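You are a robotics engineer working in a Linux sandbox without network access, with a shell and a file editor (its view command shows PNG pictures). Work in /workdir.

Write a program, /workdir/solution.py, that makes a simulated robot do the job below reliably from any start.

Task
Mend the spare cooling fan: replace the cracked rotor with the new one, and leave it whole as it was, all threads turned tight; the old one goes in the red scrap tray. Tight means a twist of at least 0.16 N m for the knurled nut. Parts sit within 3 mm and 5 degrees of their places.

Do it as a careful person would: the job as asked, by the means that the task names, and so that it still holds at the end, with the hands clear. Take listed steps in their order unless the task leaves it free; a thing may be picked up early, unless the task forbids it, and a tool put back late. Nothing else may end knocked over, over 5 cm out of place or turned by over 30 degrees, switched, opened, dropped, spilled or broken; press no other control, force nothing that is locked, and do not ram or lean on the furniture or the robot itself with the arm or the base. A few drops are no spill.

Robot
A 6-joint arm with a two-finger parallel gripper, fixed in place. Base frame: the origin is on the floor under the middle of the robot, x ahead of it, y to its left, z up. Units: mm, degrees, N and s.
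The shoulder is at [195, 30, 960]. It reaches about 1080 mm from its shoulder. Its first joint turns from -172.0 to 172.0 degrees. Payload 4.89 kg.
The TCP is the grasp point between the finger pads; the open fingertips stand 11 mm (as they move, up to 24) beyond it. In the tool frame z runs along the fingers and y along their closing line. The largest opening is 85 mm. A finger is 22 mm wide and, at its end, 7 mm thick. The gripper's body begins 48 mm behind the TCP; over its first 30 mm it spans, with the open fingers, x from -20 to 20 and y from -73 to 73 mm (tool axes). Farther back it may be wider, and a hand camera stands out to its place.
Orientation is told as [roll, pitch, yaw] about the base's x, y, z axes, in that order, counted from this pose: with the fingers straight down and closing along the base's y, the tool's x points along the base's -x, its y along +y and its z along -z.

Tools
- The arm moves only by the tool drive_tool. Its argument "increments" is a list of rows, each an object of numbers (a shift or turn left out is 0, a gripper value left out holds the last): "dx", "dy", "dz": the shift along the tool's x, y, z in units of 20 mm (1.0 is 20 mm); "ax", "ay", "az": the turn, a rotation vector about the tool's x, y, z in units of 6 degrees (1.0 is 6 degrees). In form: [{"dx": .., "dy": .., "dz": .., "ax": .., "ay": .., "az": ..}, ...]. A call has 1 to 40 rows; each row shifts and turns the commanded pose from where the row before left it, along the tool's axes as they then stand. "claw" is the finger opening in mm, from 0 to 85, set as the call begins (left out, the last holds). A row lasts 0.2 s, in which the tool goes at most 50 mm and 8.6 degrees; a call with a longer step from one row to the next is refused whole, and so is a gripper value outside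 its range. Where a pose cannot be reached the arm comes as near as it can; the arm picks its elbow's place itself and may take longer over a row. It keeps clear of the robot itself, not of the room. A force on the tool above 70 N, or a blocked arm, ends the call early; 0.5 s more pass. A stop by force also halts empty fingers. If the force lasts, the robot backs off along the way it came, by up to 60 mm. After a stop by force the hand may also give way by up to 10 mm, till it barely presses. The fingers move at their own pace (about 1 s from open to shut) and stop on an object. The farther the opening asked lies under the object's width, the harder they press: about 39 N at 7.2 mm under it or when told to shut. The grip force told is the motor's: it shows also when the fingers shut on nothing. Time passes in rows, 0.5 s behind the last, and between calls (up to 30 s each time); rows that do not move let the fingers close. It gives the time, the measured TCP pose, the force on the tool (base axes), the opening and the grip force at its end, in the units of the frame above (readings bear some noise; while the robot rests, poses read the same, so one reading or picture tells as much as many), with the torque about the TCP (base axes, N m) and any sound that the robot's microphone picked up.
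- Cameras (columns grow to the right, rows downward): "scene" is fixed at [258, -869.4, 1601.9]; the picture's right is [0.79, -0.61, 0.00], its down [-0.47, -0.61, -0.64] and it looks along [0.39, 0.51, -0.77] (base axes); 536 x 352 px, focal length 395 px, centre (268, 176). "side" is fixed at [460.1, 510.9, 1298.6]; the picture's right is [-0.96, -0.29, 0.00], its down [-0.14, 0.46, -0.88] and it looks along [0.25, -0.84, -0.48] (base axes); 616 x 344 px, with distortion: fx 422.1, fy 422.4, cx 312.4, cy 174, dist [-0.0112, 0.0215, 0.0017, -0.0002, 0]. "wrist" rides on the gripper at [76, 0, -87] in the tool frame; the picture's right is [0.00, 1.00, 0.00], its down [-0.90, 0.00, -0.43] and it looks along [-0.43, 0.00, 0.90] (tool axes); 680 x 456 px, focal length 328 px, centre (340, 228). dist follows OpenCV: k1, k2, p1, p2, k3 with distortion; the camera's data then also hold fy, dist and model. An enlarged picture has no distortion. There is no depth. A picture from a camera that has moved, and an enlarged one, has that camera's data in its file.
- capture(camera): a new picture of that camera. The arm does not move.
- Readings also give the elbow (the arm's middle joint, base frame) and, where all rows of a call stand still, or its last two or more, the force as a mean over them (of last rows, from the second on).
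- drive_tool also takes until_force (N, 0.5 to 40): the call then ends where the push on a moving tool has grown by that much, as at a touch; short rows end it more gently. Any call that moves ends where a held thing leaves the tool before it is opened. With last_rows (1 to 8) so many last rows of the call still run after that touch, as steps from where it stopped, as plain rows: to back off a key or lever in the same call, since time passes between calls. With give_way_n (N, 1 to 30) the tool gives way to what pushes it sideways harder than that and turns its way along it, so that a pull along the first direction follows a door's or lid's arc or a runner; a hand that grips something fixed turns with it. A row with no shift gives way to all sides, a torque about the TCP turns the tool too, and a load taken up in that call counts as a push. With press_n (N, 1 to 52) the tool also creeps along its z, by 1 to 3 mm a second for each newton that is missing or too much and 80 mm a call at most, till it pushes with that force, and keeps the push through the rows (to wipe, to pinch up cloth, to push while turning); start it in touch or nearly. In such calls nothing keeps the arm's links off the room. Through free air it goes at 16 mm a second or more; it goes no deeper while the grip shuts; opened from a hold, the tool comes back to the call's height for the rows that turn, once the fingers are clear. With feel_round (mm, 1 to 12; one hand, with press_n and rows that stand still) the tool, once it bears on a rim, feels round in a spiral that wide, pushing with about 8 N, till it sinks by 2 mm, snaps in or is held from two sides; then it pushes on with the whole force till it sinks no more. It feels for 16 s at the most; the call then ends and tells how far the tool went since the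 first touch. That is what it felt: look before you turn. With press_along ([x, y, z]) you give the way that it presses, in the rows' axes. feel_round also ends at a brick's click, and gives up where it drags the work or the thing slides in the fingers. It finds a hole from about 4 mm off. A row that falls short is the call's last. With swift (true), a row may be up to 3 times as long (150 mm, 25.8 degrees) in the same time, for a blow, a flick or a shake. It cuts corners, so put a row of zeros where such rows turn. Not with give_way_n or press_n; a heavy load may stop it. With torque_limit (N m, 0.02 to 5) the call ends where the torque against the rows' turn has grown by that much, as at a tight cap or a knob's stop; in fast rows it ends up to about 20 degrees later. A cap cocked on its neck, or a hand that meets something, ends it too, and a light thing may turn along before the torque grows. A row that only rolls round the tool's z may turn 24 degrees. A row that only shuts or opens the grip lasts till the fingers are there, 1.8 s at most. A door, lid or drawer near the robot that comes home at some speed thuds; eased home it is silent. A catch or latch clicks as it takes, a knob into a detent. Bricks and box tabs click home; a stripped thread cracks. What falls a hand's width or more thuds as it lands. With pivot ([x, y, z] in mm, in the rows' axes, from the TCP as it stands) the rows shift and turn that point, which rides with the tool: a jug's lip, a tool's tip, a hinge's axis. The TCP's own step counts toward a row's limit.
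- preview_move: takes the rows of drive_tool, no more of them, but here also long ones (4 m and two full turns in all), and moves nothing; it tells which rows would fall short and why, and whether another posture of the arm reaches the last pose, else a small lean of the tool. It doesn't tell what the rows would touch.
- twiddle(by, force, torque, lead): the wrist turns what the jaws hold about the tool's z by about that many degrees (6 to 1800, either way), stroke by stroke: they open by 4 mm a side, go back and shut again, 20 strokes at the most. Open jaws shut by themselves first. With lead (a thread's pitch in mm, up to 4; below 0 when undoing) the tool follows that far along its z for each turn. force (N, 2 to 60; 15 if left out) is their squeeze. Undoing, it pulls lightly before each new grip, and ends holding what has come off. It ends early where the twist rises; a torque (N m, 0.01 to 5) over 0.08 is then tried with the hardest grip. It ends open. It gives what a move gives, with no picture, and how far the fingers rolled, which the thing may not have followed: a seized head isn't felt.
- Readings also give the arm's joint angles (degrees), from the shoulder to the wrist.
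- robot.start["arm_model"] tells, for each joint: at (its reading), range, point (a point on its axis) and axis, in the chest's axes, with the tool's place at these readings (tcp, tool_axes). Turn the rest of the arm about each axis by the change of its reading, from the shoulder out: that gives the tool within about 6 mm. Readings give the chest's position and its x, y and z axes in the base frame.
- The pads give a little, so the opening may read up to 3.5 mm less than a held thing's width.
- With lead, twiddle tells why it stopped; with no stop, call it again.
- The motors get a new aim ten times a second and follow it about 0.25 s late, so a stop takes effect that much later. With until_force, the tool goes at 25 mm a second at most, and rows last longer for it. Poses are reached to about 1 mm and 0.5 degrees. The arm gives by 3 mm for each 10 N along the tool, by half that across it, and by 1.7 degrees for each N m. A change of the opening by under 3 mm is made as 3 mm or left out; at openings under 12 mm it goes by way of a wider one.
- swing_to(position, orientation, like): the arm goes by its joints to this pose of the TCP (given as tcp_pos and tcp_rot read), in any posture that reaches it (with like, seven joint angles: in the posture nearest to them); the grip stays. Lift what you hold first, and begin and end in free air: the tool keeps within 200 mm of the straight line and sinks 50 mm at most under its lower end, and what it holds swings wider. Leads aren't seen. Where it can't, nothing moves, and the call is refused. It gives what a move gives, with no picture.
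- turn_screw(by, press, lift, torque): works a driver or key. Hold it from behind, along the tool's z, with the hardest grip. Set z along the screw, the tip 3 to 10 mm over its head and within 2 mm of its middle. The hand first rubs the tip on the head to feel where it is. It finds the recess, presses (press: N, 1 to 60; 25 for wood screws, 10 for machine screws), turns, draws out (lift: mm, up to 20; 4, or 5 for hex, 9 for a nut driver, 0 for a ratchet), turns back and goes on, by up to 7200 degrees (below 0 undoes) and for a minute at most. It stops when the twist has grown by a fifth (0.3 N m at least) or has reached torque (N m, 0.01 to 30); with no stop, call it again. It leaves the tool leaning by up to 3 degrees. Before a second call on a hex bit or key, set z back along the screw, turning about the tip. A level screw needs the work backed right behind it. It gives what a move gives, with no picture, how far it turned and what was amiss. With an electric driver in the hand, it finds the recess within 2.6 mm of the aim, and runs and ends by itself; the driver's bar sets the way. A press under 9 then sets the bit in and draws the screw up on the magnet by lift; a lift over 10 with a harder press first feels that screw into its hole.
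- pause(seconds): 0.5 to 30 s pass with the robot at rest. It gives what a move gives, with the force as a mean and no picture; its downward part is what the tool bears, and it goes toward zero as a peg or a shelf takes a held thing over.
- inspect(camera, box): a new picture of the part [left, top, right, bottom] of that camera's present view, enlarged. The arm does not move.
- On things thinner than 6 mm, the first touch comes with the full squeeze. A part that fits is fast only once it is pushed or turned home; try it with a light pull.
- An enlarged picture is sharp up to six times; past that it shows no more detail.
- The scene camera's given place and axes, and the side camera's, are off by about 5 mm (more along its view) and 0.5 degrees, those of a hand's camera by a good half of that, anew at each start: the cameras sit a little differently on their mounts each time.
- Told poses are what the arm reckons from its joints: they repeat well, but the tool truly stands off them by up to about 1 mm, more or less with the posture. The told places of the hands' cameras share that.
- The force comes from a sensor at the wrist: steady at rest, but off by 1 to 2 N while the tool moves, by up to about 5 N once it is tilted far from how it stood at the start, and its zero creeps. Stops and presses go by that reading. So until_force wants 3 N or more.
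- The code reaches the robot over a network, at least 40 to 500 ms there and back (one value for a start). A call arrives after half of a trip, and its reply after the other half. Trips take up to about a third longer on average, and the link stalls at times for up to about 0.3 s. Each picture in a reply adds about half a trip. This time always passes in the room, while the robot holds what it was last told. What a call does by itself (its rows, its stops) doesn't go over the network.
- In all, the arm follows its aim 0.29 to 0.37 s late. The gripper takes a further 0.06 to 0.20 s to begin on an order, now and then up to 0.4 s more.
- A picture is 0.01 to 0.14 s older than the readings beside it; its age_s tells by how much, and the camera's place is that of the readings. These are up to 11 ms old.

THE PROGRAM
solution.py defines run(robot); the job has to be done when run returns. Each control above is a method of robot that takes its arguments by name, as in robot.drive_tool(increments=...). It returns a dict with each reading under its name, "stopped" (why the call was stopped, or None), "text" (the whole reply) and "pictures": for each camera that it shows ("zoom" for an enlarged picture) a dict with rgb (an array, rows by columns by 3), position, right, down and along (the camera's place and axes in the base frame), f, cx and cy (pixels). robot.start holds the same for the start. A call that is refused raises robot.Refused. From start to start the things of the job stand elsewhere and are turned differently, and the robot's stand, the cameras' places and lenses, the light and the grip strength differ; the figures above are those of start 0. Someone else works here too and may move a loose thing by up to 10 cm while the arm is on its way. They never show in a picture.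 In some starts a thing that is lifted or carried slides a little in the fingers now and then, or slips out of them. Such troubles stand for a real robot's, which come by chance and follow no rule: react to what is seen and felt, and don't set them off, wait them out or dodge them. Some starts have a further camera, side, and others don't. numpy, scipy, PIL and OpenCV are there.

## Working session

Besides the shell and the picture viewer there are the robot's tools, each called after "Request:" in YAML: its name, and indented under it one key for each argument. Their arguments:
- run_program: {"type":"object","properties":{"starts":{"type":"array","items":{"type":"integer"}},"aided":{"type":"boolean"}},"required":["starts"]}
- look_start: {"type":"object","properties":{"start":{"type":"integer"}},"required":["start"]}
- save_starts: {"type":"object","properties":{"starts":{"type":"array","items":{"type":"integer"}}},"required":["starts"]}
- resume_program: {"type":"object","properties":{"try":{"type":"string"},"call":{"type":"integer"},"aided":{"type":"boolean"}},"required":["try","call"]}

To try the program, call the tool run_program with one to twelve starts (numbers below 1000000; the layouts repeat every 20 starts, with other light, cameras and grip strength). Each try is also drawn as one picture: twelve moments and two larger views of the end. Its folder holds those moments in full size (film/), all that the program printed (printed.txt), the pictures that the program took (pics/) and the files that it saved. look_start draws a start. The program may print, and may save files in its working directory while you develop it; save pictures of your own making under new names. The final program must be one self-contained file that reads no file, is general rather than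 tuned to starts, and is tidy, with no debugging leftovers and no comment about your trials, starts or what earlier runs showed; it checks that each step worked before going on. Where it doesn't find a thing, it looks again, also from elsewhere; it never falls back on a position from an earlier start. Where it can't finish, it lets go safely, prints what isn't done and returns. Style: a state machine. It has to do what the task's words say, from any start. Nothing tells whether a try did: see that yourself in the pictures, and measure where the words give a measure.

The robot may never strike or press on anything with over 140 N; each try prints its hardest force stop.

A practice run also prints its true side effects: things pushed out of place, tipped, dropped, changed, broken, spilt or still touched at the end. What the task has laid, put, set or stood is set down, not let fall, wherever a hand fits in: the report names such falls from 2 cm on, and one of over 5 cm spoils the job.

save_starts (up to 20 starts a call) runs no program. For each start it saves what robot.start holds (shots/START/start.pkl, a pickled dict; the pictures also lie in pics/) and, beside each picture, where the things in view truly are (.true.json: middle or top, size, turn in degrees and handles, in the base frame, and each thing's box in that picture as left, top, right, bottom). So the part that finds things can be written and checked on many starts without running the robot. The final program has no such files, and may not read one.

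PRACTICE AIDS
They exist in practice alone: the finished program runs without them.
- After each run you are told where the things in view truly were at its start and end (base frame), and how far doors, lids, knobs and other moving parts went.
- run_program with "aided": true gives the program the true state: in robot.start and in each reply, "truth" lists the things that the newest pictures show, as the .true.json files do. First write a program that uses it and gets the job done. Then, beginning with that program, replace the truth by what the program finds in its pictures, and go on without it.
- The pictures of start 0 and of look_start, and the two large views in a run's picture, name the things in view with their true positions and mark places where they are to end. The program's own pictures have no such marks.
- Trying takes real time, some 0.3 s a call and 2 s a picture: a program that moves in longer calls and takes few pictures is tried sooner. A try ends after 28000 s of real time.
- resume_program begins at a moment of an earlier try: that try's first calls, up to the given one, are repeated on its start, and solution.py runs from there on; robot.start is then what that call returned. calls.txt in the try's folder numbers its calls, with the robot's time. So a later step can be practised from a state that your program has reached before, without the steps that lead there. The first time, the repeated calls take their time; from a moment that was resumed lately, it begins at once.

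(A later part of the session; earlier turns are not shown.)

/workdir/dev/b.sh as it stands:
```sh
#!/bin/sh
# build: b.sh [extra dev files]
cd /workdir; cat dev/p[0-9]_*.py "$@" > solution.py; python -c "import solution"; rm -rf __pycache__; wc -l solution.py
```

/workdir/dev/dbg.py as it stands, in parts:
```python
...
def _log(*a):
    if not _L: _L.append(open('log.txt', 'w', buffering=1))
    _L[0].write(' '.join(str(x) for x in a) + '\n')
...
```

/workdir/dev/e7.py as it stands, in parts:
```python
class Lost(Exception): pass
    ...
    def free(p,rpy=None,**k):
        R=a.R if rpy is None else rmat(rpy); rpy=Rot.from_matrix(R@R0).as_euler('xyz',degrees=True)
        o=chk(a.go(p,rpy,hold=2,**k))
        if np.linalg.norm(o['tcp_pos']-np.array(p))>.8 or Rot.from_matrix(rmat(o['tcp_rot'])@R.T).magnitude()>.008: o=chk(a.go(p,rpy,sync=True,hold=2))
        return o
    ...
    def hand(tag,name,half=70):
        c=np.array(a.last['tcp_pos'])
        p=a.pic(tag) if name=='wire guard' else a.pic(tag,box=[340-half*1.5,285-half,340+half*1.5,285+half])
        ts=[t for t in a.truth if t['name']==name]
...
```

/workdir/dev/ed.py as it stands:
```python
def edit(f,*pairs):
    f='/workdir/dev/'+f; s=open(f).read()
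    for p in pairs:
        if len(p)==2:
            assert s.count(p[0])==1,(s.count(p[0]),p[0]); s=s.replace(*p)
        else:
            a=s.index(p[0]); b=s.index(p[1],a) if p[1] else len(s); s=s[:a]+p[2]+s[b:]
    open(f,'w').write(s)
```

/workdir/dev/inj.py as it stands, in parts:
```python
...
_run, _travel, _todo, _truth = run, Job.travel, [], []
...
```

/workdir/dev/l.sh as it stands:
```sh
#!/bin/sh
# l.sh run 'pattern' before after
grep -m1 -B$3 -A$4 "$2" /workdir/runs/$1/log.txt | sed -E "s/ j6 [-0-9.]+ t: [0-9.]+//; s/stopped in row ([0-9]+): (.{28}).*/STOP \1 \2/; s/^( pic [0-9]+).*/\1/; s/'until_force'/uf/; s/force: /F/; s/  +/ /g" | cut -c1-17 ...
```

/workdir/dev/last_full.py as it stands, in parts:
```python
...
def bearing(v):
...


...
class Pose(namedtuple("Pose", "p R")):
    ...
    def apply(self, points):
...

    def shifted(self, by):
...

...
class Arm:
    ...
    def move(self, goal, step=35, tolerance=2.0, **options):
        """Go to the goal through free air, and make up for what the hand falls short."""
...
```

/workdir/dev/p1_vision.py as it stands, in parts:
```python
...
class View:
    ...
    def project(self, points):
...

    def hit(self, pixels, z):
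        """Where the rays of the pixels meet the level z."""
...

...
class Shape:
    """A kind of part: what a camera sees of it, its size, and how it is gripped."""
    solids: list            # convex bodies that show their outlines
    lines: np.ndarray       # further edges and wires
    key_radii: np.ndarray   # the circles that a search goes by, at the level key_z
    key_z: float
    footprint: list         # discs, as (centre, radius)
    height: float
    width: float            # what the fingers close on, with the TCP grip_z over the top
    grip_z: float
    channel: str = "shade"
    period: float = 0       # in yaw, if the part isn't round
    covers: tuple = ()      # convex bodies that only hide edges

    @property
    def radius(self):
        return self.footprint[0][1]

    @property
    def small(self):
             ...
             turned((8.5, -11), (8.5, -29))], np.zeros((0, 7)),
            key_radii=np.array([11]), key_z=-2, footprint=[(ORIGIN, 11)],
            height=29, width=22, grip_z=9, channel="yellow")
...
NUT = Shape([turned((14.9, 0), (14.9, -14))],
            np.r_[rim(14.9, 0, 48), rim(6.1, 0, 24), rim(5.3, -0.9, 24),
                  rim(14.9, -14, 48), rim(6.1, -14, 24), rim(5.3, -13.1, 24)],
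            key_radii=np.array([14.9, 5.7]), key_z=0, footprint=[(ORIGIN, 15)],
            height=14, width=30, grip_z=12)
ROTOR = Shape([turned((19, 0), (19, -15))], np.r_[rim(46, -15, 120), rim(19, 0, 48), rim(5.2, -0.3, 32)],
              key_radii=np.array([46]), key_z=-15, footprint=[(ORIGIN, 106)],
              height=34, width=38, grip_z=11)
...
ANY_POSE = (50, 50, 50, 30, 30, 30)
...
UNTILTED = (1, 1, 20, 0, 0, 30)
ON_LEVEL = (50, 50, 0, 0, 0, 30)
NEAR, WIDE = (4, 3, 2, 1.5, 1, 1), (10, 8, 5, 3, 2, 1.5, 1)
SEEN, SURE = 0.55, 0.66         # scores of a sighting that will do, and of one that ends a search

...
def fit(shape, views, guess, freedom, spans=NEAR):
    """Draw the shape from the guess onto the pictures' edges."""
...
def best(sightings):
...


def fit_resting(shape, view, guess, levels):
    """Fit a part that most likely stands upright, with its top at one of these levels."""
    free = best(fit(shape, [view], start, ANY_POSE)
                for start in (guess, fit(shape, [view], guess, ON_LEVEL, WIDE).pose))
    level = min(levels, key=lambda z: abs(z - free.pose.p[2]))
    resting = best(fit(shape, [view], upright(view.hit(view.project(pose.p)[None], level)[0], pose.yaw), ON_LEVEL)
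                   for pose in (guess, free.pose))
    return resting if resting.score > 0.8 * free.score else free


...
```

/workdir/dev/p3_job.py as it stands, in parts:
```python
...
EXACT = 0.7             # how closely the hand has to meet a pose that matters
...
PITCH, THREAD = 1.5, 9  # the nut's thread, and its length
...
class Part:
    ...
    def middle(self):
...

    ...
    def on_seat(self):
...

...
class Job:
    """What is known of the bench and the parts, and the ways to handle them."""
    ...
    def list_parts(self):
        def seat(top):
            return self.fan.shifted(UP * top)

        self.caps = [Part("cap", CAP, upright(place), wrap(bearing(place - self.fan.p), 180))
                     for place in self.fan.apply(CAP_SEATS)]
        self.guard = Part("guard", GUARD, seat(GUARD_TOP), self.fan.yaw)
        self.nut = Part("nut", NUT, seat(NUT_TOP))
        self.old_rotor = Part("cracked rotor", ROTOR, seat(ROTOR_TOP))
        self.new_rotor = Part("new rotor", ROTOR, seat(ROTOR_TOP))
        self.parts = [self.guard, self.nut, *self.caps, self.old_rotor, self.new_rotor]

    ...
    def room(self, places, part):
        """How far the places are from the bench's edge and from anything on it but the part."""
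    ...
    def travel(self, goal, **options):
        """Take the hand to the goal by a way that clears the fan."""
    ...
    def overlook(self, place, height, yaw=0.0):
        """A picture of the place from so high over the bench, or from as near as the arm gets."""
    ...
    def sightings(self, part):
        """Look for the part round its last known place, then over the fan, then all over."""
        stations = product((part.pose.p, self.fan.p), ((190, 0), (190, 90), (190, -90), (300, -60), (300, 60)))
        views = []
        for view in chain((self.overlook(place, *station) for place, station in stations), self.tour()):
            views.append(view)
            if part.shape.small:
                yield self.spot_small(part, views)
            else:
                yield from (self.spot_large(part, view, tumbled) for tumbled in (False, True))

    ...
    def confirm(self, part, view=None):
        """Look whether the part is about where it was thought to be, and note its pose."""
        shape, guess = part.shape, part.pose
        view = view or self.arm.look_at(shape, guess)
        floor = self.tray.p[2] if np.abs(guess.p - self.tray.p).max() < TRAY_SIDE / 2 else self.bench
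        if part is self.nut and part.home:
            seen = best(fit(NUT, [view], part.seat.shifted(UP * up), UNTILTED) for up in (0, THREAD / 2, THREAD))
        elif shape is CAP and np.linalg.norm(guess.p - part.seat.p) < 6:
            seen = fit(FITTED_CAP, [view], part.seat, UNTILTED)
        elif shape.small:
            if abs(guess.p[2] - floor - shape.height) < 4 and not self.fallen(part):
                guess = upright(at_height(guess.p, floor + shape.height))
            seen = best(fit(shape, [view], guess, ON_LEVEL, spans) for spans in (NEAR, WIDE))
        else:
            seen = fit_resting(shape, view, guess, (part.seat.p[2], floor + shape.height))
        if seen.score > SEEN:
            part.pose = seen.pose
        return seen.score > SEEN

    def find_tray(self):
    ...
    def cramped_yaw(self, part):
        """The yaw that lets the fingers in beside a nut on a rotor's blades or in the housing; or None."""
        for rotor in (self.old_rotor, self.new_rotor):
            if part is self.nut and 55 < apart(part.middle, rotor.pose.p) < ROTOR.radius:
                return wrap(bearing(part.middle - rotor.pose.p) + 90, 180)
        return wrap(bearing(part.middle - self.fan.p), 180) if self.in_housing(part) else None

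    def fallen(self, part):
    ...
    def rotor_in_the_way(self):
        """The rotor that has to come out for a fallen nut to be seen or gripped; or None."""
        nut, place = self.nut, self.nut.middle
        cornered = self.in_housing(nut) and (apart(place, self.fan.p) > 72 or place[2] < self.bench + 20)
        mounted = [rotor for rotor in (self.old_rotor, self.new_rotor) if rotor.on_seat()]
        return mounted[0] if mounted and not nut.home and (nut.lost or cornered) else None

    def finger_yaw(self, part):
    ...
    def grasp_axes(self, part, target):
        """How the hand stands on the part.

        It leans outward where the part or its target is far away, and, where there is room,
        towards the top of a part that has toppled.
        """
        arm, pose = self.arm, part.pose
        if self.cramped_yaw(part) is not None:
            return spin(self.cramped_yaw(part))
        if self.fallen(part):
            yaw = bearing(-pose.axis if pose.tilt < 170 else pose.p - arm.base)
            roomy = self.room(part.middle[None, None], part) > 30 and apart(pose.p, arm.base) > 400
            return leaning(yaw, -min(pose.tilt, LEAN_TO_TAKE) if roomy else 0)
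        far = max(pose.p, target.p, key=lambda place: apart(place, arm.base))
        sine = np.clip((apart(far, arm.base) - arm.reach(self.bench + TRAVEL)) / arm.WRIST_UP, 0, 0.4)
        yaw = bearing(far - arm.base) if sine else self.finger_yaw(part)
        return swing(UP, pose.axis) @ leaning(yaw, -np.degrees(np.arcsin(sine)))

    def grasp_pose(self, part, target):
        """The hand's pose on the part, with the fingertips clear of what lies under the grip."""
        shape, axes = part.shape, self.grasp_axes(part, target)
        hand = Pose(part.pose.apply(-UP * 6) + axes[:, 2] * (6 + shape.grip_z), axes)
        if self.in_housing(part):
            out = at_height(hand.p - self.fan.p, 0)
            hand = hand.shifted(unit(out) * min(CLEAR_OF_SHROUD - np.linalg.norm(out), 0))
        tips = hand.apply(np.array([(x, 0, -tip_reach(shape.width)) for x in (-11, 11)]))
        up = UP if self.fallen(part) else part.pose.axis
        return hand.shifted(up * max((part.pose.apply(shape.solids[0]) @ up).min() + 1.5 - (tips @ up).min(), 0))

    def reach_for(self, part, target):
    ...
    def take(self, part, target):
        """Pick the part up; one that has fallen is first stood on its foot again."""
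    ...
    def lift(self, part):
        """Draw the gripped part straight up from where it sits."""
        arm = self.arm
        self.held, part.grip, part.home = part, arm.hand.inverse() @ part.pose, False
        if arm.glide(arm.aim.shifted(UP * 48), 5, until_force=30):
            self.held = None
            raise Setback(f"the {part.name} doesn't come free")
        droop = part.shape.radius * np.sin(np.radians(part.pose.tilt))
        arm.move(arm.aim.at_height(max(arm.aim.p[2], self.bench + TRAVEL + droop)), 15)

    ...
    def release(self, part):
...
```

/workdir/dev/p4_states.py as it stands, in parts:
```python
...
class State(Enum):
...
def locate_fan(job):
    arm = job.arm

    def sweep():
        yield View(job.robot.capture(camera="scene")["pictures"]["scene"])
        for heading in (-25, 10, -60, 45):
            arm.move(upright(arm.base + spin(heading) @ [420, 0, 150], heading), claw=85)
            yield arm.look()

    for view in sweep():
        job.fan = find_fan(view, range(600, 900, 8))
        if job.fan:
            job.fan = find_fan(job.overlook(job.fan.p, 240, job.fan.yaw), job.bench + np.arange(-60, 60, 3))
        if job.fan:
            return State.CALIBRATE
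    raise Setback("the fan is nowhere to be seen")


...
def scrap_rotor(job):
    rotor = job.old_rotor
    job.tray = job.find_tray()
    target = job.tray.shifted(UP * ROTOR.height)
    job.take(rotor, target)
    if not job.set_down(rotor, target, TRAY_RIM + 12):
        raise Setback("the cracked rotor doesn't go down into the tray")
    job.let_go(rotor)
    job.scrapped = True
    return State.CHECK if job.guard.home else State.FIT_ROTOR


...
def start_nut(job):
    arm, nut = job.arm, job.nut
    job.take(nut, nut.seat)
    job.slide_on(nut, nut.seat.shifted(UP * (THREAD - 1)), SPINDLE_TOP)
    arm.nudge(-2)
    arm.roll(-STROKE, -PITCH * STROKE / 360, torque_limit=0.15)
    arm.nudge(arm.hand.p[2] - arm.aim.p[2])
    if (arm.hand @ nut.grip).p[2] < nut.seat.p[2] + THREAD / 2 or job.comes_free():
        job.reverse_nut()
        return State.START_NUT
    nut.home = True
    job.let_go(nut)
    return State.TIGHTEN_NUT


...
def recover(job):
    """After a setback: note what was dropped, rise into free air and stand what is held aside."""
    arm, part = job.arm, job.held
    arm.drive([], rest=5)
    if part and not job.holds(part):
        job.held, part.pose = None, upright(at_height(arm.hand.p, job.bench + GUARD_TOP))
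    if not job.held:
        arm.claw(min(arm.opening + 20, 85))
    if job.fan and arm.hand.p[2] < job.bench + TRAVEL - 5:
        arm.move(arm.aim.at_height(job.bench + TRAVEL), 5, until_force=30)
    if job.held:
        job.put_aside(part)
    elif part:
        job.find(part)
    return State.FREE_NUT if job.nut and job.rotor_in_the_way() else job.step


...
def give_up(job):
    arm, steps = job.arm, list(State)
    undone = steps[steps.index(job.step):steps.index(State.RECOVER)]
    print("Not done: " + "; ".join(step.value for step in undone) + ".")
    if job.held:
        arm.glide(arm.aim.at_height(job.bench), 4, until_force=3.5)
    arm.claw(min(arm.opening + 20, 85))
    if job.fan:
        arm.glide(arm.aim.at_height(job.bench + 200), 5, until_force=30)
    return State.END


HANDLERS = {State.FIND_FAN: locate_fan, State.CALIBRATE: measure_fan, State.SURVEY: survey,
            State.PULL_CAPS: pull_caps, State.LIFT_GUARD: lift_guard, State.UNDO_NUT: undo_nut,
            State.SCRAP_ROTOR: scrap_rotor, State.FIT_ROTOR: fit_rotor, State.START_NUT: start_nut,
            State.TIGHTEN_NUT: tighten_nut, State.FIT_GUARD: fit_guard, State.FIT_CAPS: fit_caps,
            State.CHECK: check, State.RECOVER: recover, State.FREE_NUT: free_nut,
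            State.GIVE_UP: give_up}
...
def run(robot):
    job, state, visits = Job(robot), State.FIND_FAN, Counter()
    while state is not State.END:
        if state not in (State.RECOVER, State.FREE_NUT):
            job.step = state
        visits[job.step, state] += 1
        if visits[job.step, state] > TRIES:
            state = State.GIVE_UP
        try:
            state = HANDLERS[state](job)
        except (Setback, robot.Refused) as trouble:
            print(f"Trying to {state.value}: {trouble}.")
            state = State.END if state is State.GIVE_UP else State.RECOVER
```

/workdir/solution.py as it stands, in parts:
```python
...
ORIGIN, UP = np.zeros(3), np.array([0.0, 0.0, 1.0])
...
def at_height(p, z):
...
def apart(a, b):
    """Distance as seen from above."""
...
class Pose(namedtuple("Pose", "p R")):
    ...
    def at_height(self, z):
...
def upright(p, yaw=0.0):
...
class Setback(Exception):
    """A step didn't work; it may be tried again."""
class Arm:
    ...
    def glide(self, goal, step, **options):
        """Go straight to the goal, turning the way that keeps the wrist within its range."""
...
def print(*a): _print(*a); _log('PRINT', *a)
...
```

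View /workdir/v/a.png

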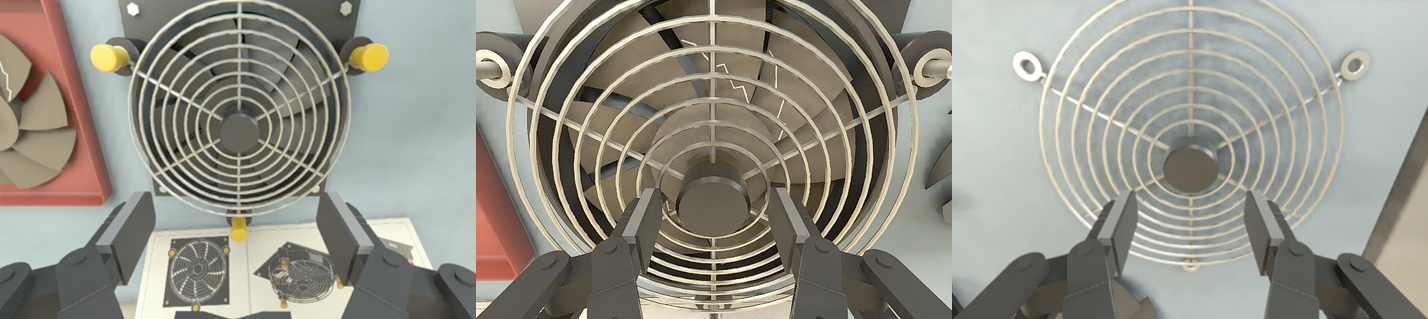

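```bash
cd /workdir/dev && python - <<'E'
from ed import edit
edit('p1_vision.py',
('SEEN, SURE = 0.55, 0.66         # scores of a sighting that will do, and of one that ends a search',
 'SEEN, SURE = 0.5, 0.66          # scores of a sighting that will do, and of one that ends a search'),
('    key_z: float\n',''),
('''    key_radii: np.ndarray   # the circles that a search goes by, at the level key_z
''','''    key_radii: np.ndarray   # its plainest circles, at the level key_z
'''),
('''    channel: str = "shade"
''','''    key_z: float = 0
    channel: str = "shade"
'''),
('key_radii=np.array([11]), key_z=-2, ','key_radii=np.array([11]), '),
('key_radii=np.array([14.9, 5.7]), key_z=0, ','key_radii=np.array([14.9]), '))
edit('p3_job.py',
('''        floor = self.tray.p[2] if np.abs''','''        enough = SEEN
        floor = self.tray.p[2] if np.abs'''),
('''                guess = upright(at_height(guess.p, floor + shape.height))
''','''                guess, enough = upright(at_height(guess.p, floor + shape.height)), SURE
'''),
('''        if seen.score > SEEN:
            part.pose = seen.pose
        return seen.score > SEEN
''','''        if seen.score > enough:
            part.pose = seen.pose
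        return seen.score > enough
'''),
('''        mounted = [rotor for rotor in (self.old_rotor, self.new_rotor) if rotor.on_seat()]
        return mounted[0] if mounted and not nut.home and (nut.lost or cornered) else None
''','''        for rotor in (self.old_rotor, self.new_rotor):
            if (nut.lost or cornered) and not nut.home and apart(rotor.pose.p, self.fan.p) < ROTOR.radius:
                return rotor
        return None
'''),
('''            roomy = self.room(part.middle[None, None], part) > 30 and apart(pose.p, arm.base) > 400
''','''            roomy = (self.room(part.middle[None, None], part) > 30
                     and apart(pose.p, arm.base) > 400 and pose.p[0] < self.fan.p[0])
'''),
('''            self.held = None
            raise Setback(f"the {part.name} doesn't come free")''','''            self.held, part.home = None, apart(part.pose.p, part.seat.p) < 4
            raise Setback(f"the {part.name} doesn't come free")'''),
('''        self.parts = [self.guard,''','''        self.new_rotor.home = False
        self.parts = [self.guard,'''))
edit('p4_states.py',
('''    arm, nut = job.arm, job.nut
    job.take(nut, nut.seat)
''','''    arm, nut = job.arm, job.nut
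    if nut.home:
        return State.TIGHTEN_NUT
    job.take(nut, nut.seat)
'''),
('''    rotor = job.old_rotor
    if not job.confirm(rotor, job.overlook(rotor.pose.p, 190)) or apart(rotor.pose.p, job.tray.p) > 40:
        return State.SCRAP_ROTOR
    view = job.overlook(job.fan.p, 210)
    for cap in job.caps:
        cap.home = job.confirm(cap, view) and cap.on_seat()
''','''    rotor = job.old_rotor
    job.scrapped = job.confirm(rotor, job.overlook(rotor.pose.p, 190)) and apart(rotor.pose.p, job.tray.p) < 40
    if not job.scrapped:
        return State.SCRAP_ROTOR
    for cap in job.caps:
        job.travel(upright(cap.seat.p + UP * 70, cap.yaw))
        cap.home = job.confirm(cap) and cap.on_seat()
    if not (job.confirm(job.guard, job.overlook(job.fan.p, 200)) and job.guard.on_seat()):
        raise Setback("the guard isn't seen on its seat")
'''),
('''    arm, steps = job.arm, list(State)''','''    if job.held:
        arm.glide(arm.aim.at_height(job.bench), 4''','''    arm = job.arm
    print(f"The fan isn't mended: I couldn't {job.step.value}.")
    if not job.scrapped:
        print("The cracked rotor isn't in the scrap tray.")
    for part in job.parts:
        if not part.home and part is not job.old_rotor:
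            print(f"Not fitted: {part.name}.")
'''),
('except (Setback, robot.Refused) as trouble:','except (Setback, robot.Refused, ValueError, cv2.error) as trouble:'))
E
./b.sh; python -m pyflakes ../solution.py 2>&1 | head; awk 'length>110{print FILENAME":"FNR": "length}' p[0-9]_*.py; python - <<'E'
import re
s=open('/workdir/solution.py').read()
for n in set(re.findall(r'def (\w+)',s))|set(re.findall(r'\b([A-Z][A-Z_]{2,})\b',s))|set(re.findall(r'self\.(\w+)',s)):
    if len(re.findall(rf'\b{n}\b',s))<2: print('unused',n)
E
```

```text
1491 solution.py
python3.13: No module named pyflakes
p1_vision.py:303: 114
p3_job.py:159: 111
p3_job.py:190: 113
p3_job.py:272: 113
p4_states.py:207: 111
unused CC_STAT_AREA
unused __matmul__
unused INTER_LINEAR
unused run
```

```bash
cd /workdir/dev && python - <<'E'
from ed import edit
edit('p1_vision.py',
('''    resting = best(fit(shape, [view], upright(view.hit(view.project(pose.p)[None], level)[0], pose.yaw), ON_LEVEL)
                   for pose in (guess, free.pose))
''','''    starts = [upright(view.hit(view.project(pose.p)[None], level)[0], pose.yaw) for pose in (guess, free.pose)]
    resting = best(fit(shape, [view], start, ON_LEVEL) for start in starts)
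'''.replace('starts','poses').replace('start','pose')),
('''    free = best(fit(shape, [view], start, ANY_POSE)
                for start in''','''    free = best(fit(shape, [view], pose, ANY_POSE)
                for pose in'''))
edit('p3_job.py',
('''        stations = product((part.pose.p, self.fan.p), ((190, 0), (190, 90), (190, -90), (300, -60), (300, 60)))
''','''        heights_and_yaws = ((190, 0), (190, 90), (190, -90), (300, -60), (300, 60))
        stations = product((part.pose.p, self.fan.p), heights_and_yaws)
'''),
('''            seen = best(fit(NUT, [view], part.seat.shifted(UP * up), UNTILTED) for up in (0, THREAD / 2, THREAD))
''','''            seen = best(fit(NUT, [view], part.seat.shifted(UP * up), UNTILTED)
                        for up in (0, THREAD / 2, THREAD))
'''),
('''        return hand.shifted(up * max((part.pose.apply(shape.solids[0]) @ up).min() + 1.5 - (tips @ up).min(), 0))
''','''        lowest = (part.pose.apply(shape.solids[0]) @ up).min() + 1.5
        return hand.shifted(up * max(lowest - (tips @ up).min(), 0))
'''))
edit('p4_states.py',
('''    job.scrapped = job.confirm(rotor, job.overlook(rotor.pose.p, 190)) and apart(rotor.pose.p, job.tray.p) < 40
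''','''    view = job.overlook(rotor.pose.p, 190)
    job.scrapped = job.confirm(rotor, view) and apart(rotor.pose.p, job.tray.p) < 40
'''))
E
cat > inj2.py <<'E'

def _once(*key):
    for t in _todo:
        if t[:len(key)] == key: _todo.remove(t); _log('INJECT', t); return t
_carry, _fit_rotor, _find_fan = Job.carry, HANDLERS[State.FIT_ROTOR], find_fan
def _c(s, part, target):
    _carry(s, part, target)
    t = _once('off', part.name, s.step.name)
    if t: s.arm.move(s.arm.aim.shifted(np.array(t[3], float)), 10, EXACT)
    if _once('quit', part.name, s.step.name): give_up(s); raise SystemExit
Job.carry = _c
def _f(job):
    t = _once('under')
    if t:
        job.take(job.nut, job.nut.seat); job.travel(upright(job.fan.p + t[1], bearing(t[1]) % 180 - 180 * (bearing(t[1]) % 180 > 90))); job.release(job.nut); job.nut.pose = job.nut.spot
    return _fit_rotor(job)
HANDLERS[State.FIT_ROTOR] = _f
def find_fan(*a): return None if _once('blind') else _find_fan(*a)
_run2 = run
def run(robot):
    try: _run2(robot)
    except SystemExit: pass
E
python mkinj.py '{0:[("blind",),("under",(-75,10,45))], 15:[("blind",),("off","new rotor","FIT_ROTOR",(3,1,0)),("off","nut","START_NUT",(-2,2.5,0)),("off","guard","FIT_GUARD",(0,-3.5,0)),("off","cap","FIT_CAPS",(3,-2,0))], 18:[("nut","UNDO_NUT",0,0),("nut","START_NUT",1,0),("new rotor","FIT_ROTOR",0.97,0)], 19:[("off","new rotor","FIT_ROTOR",(8,1,0)),("off","nut","START_NUT",(-2,7,0)),("off","guard","FIT_GUARD",(7,-3.5,0)),("off","cap","FIT_CAPS",(-6,-2,0))], 1:[("blind",),("quit","guard","LIFT_GUARD")]}' && ./b.sh dev/dbg.py dev/inj.py dev/inj2.py
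```

```text
1590 solution.py
```

Request:
run_program:
  starts: [0,15,18,19,1]
  aided: true

```text
start 0: the program ran to its end; ended at 1128 s after 509 calls; force stops 0; side effects: none; picture: runs/027_start0/film.png
truly, at the start (base frame, mm): new rotor middle [666.0, -43.0, 757.0], turned -70.0 degrees; wire guard middle [770.0, -310.0, 808.0], turned -90.0 degrees; knurled nut middle [754.0, -310.0, 795.0], turned -90.0 degrees; retaining cap middle [888.0, -310.0, 809.0], turned -90.0 degrees; retaining cap middle [687.0, -194.0, 809.0], turned -90.0 degrees; retaining cap middle [687.0, -426.0, 809.0], turned -90.0 degrees; cracked rotor middle [754.0, -310.0, 771.0], turned -90.0 degrees; red scrap tray top [754.0, -630.0, 744.0], turned -90.0 degrees
truly, at the end (base frame, mm): new rotor middle [754.0, -310.0, 771.0], turned -68.0 degrees; wire guard middle [770.0, -310.0, 808.0], turned -90.0 degrees; knurled nut middle [754.0, -310.0, 795.0], turned -167.0 degrees; retaining cap middle [888.0, -310.0, 809.0], turned -91.0 degrees; retaining cap middle [687.0, -194.0, 809.0], turned -90.0 degrees; retaining cap middle [687.0, -426.0, 809.0], turned -120.0 degrees; cracked rotor middle [752.0, -631.0, 761.0], turned -90.0 degrees; red scrap tray top [754.0, -630.0, 744.0], turned -90.0 degrees; leaflet middle [1035.0, -273.0, 873.0], turned -92.0 degrees; red scrap tray middle [754.0, -630.0, 755.0], turned -90.0 degrees
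layout 0 [('blind',), ('under', (-75, 10, 45))]
Trying to start the nut on its thread: the nut is nowhere to be seen.
The nut is tightened to 0.31 N m.
The fan is mended, and the cracked rotor lies in the scrap tray.

start 15: the program ran to its end; ended at 1393 s after 570 calls; force stops 0; side effects: none; picture: runs/027_start15/film.png
truly, at the start (base frame, mm): new rotor middle [567.0, 140.0, 757.0], turned 76.0 degrees; wire guard middle [620.0, -160.0, 808.0], turned -90.0 degrees; knurled nut middle [604.0, -160.0, 795.0], turned -90.0 degrees; retaining cap middle [738.0, -160.0, 809.0], turned -90.0 degrees; retaining cap middle [537.0, -44.0, 809.0], turned -90.0 degrees; retaining cap middle [537.0, -276.0, 809.0], turned -90.0 degrees; cracked rotor middle [604.0, -160.0, 771.0], turned -90.0 degrees; red scrap tray top [604.0, -480.0, 744.0], turned -90.0 degrees; red scrap tray middle [604.0, -480.0, 755.0], turned -90.0 degrees
truly, at the end (base frame, mm): new rotor middle [604.0, -160.0, 771.0], turned 69.0 degrees; wire guard middle [620.0, -160.0, 808.0], turned -90.0 degrees; retaining cap middle [738.0, -160.0, 809.0], turned -90.0 degrees; retaining cap middle [537.0, -44.0, 809.0], turned -90.0 degrees; retaining cap middle [537.0, -276.0, 809.0], turned -90.0 degrees; cracked rotor middle [601.0, -480.0, 761.0], turned -90.0 degrees; red scrap tray top [604.0, -480.0, 744.0], turned -90.0 degrees; leaflet middle [887.0, -198.0, 873.0], turned -93.0 degrees; red scrap tray middle [604.0, -480.0, 755.0], turned -90.0 degrees
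layout 15 [('blind',), ('off', 'new rotor', 'FIT_ROTOR', (3, 1, 0)), ('off', 'nut', 'START_NUT', (-2, 2.5, 0)), ('off', 'guard', 'FIT_GUARD', (0, -3.5, 0)), ('off', 'cap', 'FIT_CAPS', (3, -2, 0))]
Trying to lift the guard off: a part slipped out of the fingers.
Trying to start the nut on its thread: a part slipped out of the fingers.
The nut doesn't take its thread this way up.
Trying to start the nut on its thread: a part slipped out of the fingers.
The nut doesn't take its thread this way up.
The nut is tightened to 0.39 N m.
The fan is mended, and the cracked rotor lies in the scrap tray.

start 18: the program ran to its end; ended at 1011 s after 526 calls; force stops 0; side effects: none; picture: runs/027_start18/film.png
truly, at the start (base frame, mm): new rotor middle [638.0, 120.0, 757.0], turned 131.0 degrees; wire guard middle [770.0, -260.0, 808.0], turned -90.0 degrees; knurled nut middle [754.0, -260.0, 795.0], turned -90.0 degrees; retaining cap middle [888.0, -260.0, 809.0], turned -90.0 degrees; retaining cap middle [687.0, -144.0, 809.0], turned -90.0 degrees; retaining cap middle [687.0, -376.0, 809.0], turned -90.0 degrees; cracked rotor middle [754.0, -260.0, 771.0], turned -90.0 degrees; red scrap tray top [754.0, -580.0, 744.0], turned -90.0 degrees
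truly, at the end (base frame, mm): new rotor middle [754.0, -261.0, 771.0], turned 130.0 degrees; wire guard middle [770.0, -260.0, 808.0], turned -90.0 degrees; knurled nut middle [754.0, -260.0, 795.0], turned -34.0 degrees; retaining cap middle [888.0, -260.0, 809.0], turned -90.0 degrees; retaining cap middle [687.0, -144.0, 809.0], turned -90.0 degrees; retaining cap middle [687.0, -376.0, 809.0], turned -90.0 degrees; cracked rotor middle [752.0, -583.0, 761.0], turned -91.0 degrees; red scrap tray top [754.0, -580.0, 744.0], turned -90.0 degrees; leaflet middle [1035.0, -191.0, 873.0], turned -86.0 degrees; red scrap tray middle [754.0, -580.0, 755.0], turned -90.0 degrees
layout 18 [('nut', 'UNDO_NUT', 0, 0), ('nut', 'START_NUT', 1, 0), ('new rotor', 'FIT_ROTOR', 0.97, 0)]
Trying to undo the nut: test drop.
Trying to undo the nut: a part slipped out of the fingers.
Trying to undo the nut: a part slipped out of the fingers.
Trying to undo the nut: a part slipped out of the fingers.
Trying to undo the nut: a part slipped out of the fingers.
Trying to undo the nut: a part slipped out of the fingers.
Trying to undo the nut: the nut doesn't come free.
Trying to put the new rotor on: test drop.
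Trying to start the nut on its thread: test drop.
The nut is tightened to 0.46 N m.
The fan is mended, and the cracked rotor lies in the scrap tray.

start 19: the program ran to its end; ended at 966 s after 451 calls; force stops 0; side effects: none; picture: runs/027_start19/film.png
truly, at the start (base frame, mm): new rotor middle [510.0, 82.0, 757.0], turned -139.0 degrees; wire guard middle [620.0, -260.0, 808.0], turned -90.0 degrees; knurled nut middle [604.0, -260.0, 795.0], turned -90.0 degrees; retaining cap middle [738.0, -260.0, 809.0], turned -90.0 degrees; retaining cap middle [537.0, -144.0, 809.0], turned -90.0 degrees; retaining cap middle [537.0, -376.0, 809.0], turned -90.0 degrees; cracked rotor middle [604.0, -260.0, 771.0], turned -90.0 degrees; red scrap tray top [604.0, -580.0, 744.0], turned -90.0 degrees
truly, at the end (base frame, mm): new rotor middle [604.0, -260.0, 771.0], turned -139.0 degrees; wire guard middle [620.0, -260.0, 808.0], turned -90.0 degrees; knurled nut middle [604.0, -260.0, 795.0], turned -81.0 degrees; retaining cap middle [738.0, -260.0, 809.0], turned -91.0 degrees; retaining cap middle [537.0, -144.0, 809.0], turned -90.0 degrees; retaining cap middle [537.0, -376.0, 809.0], turned -89.0 degrees; cracked rotor middle [604.0, -580.0, 761.0], turned -91.0 degrees; red scrap tray top [604.0, -580.0, 744.0], turned -90.0 degrees; leaflet middle [891.0, -249.0, 873.0], turned -93.0 degrees; red scrap tray middle [604.0, -580.0, 755.0], turned -90.0 degrees
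layout 19 [('off', 'new rotor', 'FIT_ROTOR', (8, 1, 0)), ('off', 'nut', 'START_NUT', (-2, 7, 0)), ('off', 'guard', 'FIT_GUARD', (7, -3.5, 0)), ('off', 'cap', 'FIT_CAPS', (-6, -2, 0))]
Trying to start the nut on its thread: the nut doesn't slide on.
The nut is tightened to 0.30 N m.
Trying to put the guard back: the guard isn't on its seat.
The fan is mended, and the cracked rotor lies in the scrap tray.

start 1: the program ran to its end; ended at 179 s after 98 calls; force stops 0; side effects: none; picture: runs/027_start1/film.png
truly, at the start (base frame, mm): new rotor middle [562.0, 48.0, 757.0], turned -117.0 degrees; wire guard middle [670.0, -310.0, 808.0], turned -90.0 degrees; knurled nut middle [654.0, -310.0, 795.0], turned -90.0 degrees; retaining cap middle [788.0, -310.0, 809.0], turned -90.0 degrees; retaining cap middle [587.0, -194.0, 809.0], turned -90.0 degrees; retaining cap middle [587.0, -426.0, 809.0], turned -90.0 degrees; cracked rotor middle [654.0, -310.0, 771.0], turned -90.0 degrees; red scrap tray top [654.0, -630.0, 744.0], turned -90.0 degrees
truly, at the end (base frame, mm): new rotor middle [562.0, 48.0, 757.0], turned -117.0 degrees; wire guard middle [395.0, -465.0, 758.0], turned -90.0 degrees; knurled nut middle [654.0, -310.0, 795.0], turned -90.0 degrees; retaining cap middle [429.0, -200.0, 754.0], turned -90.0 degrees; retaining cap middle [365.0, -250.0, 754.0], turned -30.0 degrees; retaining cap middle [419.0, -115.0, 754.0], turned -150.0 degrees; cracked rotor middle [654.0, -310.0, 771.0], turned -90.0 degrees; red scrap tray top [654.0, -630.0, 744.0], turned -90.0 degrees; red scrap tray middle [654.0, -630.0, 755.0], turned -90.0 degrees
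layout 1 [('blind',), ('quit', 'guard', 'LIFT_GUARD')]
The fan isn't mended: I couldn't lift the guard off.
The cracked rotor isn't in the scrap tray.
Not fitted: guard.
Not fitted: cap.
Not fitted: cap.
Not fitted: cap.
Not fitted: new rotor.
```

```bash
cd /workdir && dev/l.sh 027_start18 'INJECT' 5 26 | grep -vE 'claw.: 85|^ pic|fit_tumbled' | cut -c1-140; echo; grep -A45 "INJECT ('nut', 'START" runs/027_start18/log.txt | grep -E "FOUND|TRUE|until_force': 30" | cut -c1-140; echo; dev/l.sh 027_start19 "INJECT ('off', 'guard" 0 22 | grep -v '^ pic' | cut -c1-150
```

```text
 drv 0 {'claw': 14} [ 753.2 -259.8 823.4] y173.8 t0.2 aim- [-0.1 -0.3 -0. ] Mz -0.01 w 27.6 F[-0.3, 2.4, -0.3]
 drv 39 {} [ 753.3 -259.8 824.6] y124.2 t0.4 aim- [-0.2 -0.3 0.1] Mz 0.0 w 27.6 F[0.4, 2.7, 0.1]
 drv 2 {} [ 753.5 -259.8 827.5] y123.9 t0.2 aim- [-0.4 -0.3 0.2] Mz -0.01 w 27.6 F[-0.5, -0.4, -0.8]
 drv 10 {uf: 30} [ 753.4 -260.4 875.7] y123.9 t0.2 aim- [-0.3 0.3 -0. ] Mz -0.01 w 27.6 F[-0.5, -0.4, -1.3]
 drv 1 {} [ 752.9 -260.7 878.4] y123.9 t0.2 aim- [0.2 0.6 0.2] Mz -0.02 w 27.6 F[-0.8, -0.2, -1.2]
INJECT ('nut', 'UNDO_NUT', 0, 0) [ 753.1 -260.1 878.6]
 drv 1 {} [ 752.9 -260.7 878.4] y123.9 t0.2 aim- [0.2 0.6 0.2] Mz 0.0 w 27.6 F[-0.6, -0.3, -1.0]
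 drv 0 {'claw': 40} [ 752.9 -260.7 878.5] y123.9 t0.2 aim- [0.2 0.6 0.1] Mz 0.0 w 40.0 F[-0.5, -0.4, -0.1]
 drv 0 {'claw': 14} [ 752.9 -260.7 878.4] y123.9 t0.2 aim- [0.2 0.6 0.2] Mz -0.02 w 13.9 F[-0.7, -0.3, -0.3]
 drv 1 {} [ 752.9 -260.7 878.4] y123.9 t0.2 aim- [0.2 0.6 0.2] Mz -0.01 w 13.9 F[-0.8, -0.1, -0.4]
STATE UNDO_NUT -> None [ 753.6 -260.3 740.6] y0.0 t0.0
PRINT Trying to undo the nut: test drop.
 drv 0 {} [ 752.9 -260.7 878.4] y123.9 t0.2 aim- [0.2 0.6 0.2] Mz -0.01 w 13.9 F[-0.8, -0.2, -0.2]
 drv 0 {'claw': 33.9} [ 752.9 -260.7 878.4] y123.9 t0.2 aim- [0.2 0.6 0.2] Mz -0.01 w 34.1 F[-0.5, 0.0, -0.3]
FOUND nut [ 753.6 -260.5 807.8] y-2.3 t2.9 mid [ 753.8 -260.3 800.8]
TRUE nut [754.0, -260.0, 800.0] tilt 0 err [-0.2 -0.3 0.8]
STATE RECOVER -> UNDO_NUT [ 753.6 -260.3 740.6] y0.0 t0.0
 drv 5 {'claw': 50} [ 752. -262.7 864.3] y123.6 t2.8 aim- [-0.5 0.1 0.5] Mz 0.01 w 49.9 F[-0.4, -0.3, 0.3]
SEE nut True [ 753.8 -260.4 807.8] y-2.3 t2.9 [0.9, 0.9]
 drv 10 {uf: 8} [ 753.8 -261.3 820. ] y123.6 t2.8 aim- [-0.5 0.4 -0.2] Mz 0.0 w 49.9 F[-0.6, 0.0, 0.0]
SEE nut True [ 753.8 -260.8 807.8] y-2.3 t2.9 [0.94, 0.94]
 drv 0 {'claw': 14} [ 753.8 -261.4 820.2] y123.6 t3.2 aim- [-0.5 0.5 -0.4] Mz 0.02 w 27.9 F[-0.1, -1.1, 0.7]
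 drv 10 {uf: 30} [ 753.8 -261.3 851.7] y123.6 t3.2 aim- [0. 0. 0.] Mz -0.01 w 13.9 F[-0.7, 0.1, -0.2] STOP 7 the held thing left the tool
STATE UNDO_NUT -> None [ 753.6 -260.3 740.6] y0.0 t0.0

FOUND nut [ 753.2 -260.6  812.7] y-1.9 t10.6 mid [ 754.3 -260.   805.8]
TRUE nut [754.0, -260.0, 804.0] tilt 0 err [ 0.3 -0.   1.8]
FOUND nut [ 753.2 -260.6  813. ] y-0.1 t6.6 mid [ 753.9 -260.4  806. ]
TRUE nut [754.0, -260.0, 804.0] tilt 0 err [-0.1 -0.4  2. ]
TRUE nut [754.0, -260.0, 804.0] tilt 0 err [ 0.1 -0.6  2. ]
TRUE nut [754.0, -260.0, 804.0] tilt 0 err [ 0.4 -0.8  2. ]
 drv 10 {'until_force': 30} [ 751.6 -261.8  873.2] y123.9 t6.4 aim- [ 0.4  0.7 -0.3] Mz -0.02 w 27.6 j6 -156.5 t: 690.5 force: [-1.9, -0.1, 

INJECT ('off', 'guard', 'FIT_GUARD', (7, -3.5, 0))
 drv 1 {} [ 610.1 -263.6 874.3] y1.3 t0.0 aim- [ 0.7 -0.1 0.7] Mz -0.02 w 40.0 F[-0.6, 0.8, -2.0]
 drv 1 {} [ 610.8 -264.1 875.1] y1.2 t0.0 aim- [-0. 0.4 -0.1] Mz -0.02 w 40.0 F[-0.9, 0.5, -1.8]
 drv 12 {uf: 6} [ 610.7 -264. 860.5] y1.3 t0.0 aim- [ 0.1 0.3 -0. ] Mz 0.02 w 40.0 F[-0.3, 1.6, 0.5] STOP 8 the force on the tool change
 drv 3 {} [ 610.8 -264.1 860.4] y1.2 t0.1 aim- [-0. 0.4 -3.9] Mz -0.15 w 40.0 F[-1.2, 1.2, 5.6]
 drv 3 {} [ 610.7 -264.1 860.6] y1.2 t0.0 aim- [ 0.1 0.4 -0.1] Mz -0.03 w 40.0 F[-0.7, 1.5, -1.2]
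SEE fit_held [ 611. -264.6 845.5] y0.0 t0.0 0.8
GRIP guard [ 0.3 -0.5 -15.1] y-1.2 t0.0
 drv 0 {'press_n': 8, 'feel_round': 4} [ 613.8 -267.2 848.2] y-0.3 t4.0 aim- [0. 0. 0.] Mz -0.01 w 40.0 F[-0.3, 0.3, -1.8] the tool went since the fir
 drv 3 {uf: 6} [ 613.9 -267.2 848.3] y-0.3 t4.0 aim- [-0.1 0. -0. ] Mz -0.02 w 40.0 F[-1.0, 0.1, -1.8] STOP 3 the force on the tool change
 drv 3 {} [ 614.5 -267.7 848. ] y-0.4 t4.2 aim- [-0.7 0.5 -3.7] Mz 0.0 w 40.0 F[-0.6, 2.4, 5.3]
 drv 3 {} [ 614.1 -267.3 848.4] y-0.4 t4.0 aim- [-0.3 0.1 -0.1] Mz -0.02 w 40.0 F[-1.0, 0.5, -2.1]
SEE fit_held [ 614.4 -268.7 834.2] y-1.9 t5.0 0.81
GRIP guard [ 0.4 -0.4 -14.3] y-1.5 t2.5
 drv 0 {'press_n': 8, 'feel_round': 4} [ 613.8 -269.4 840.9] y2.2 t0.4 aim- [0. 0. 0.] Mz -0.05 w 40.0 F[-1.2, 1.0, -0.9] the tool went since the firs
 drv 1 {uf: 6} [ 613.9 -269.7 840.9] y2.2 t0.5 aim- [-0.1 0.3 -0. ] Mz -0.03 w 40.0 F[-0.6, 0.6, -1.8] STOP 1 the force on the tool change
 drv 0 {'claw': 60} [ 614. -269.8 841. ] y2.2 t0.5 aim- [-0.2 0.4 -0.1] Mz -0.03 w 60.0 F[-0.6, 0.4, 0.5]
 drv 4 {} [ 613.9 -269.8 885.7] y2.2 t0.5 aim- [-0.4 0.4 0.2] Mz -0.03 w 60.0 F[-0.7, 0.5, -0.2]
SEE fit_resting [ 614.6 -270.5 827.5] y0.2 t0.0 0.77
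STATE FIT_GUARD -> None [ 604.1 -260.7 740.5] y0.1 t0.0
```

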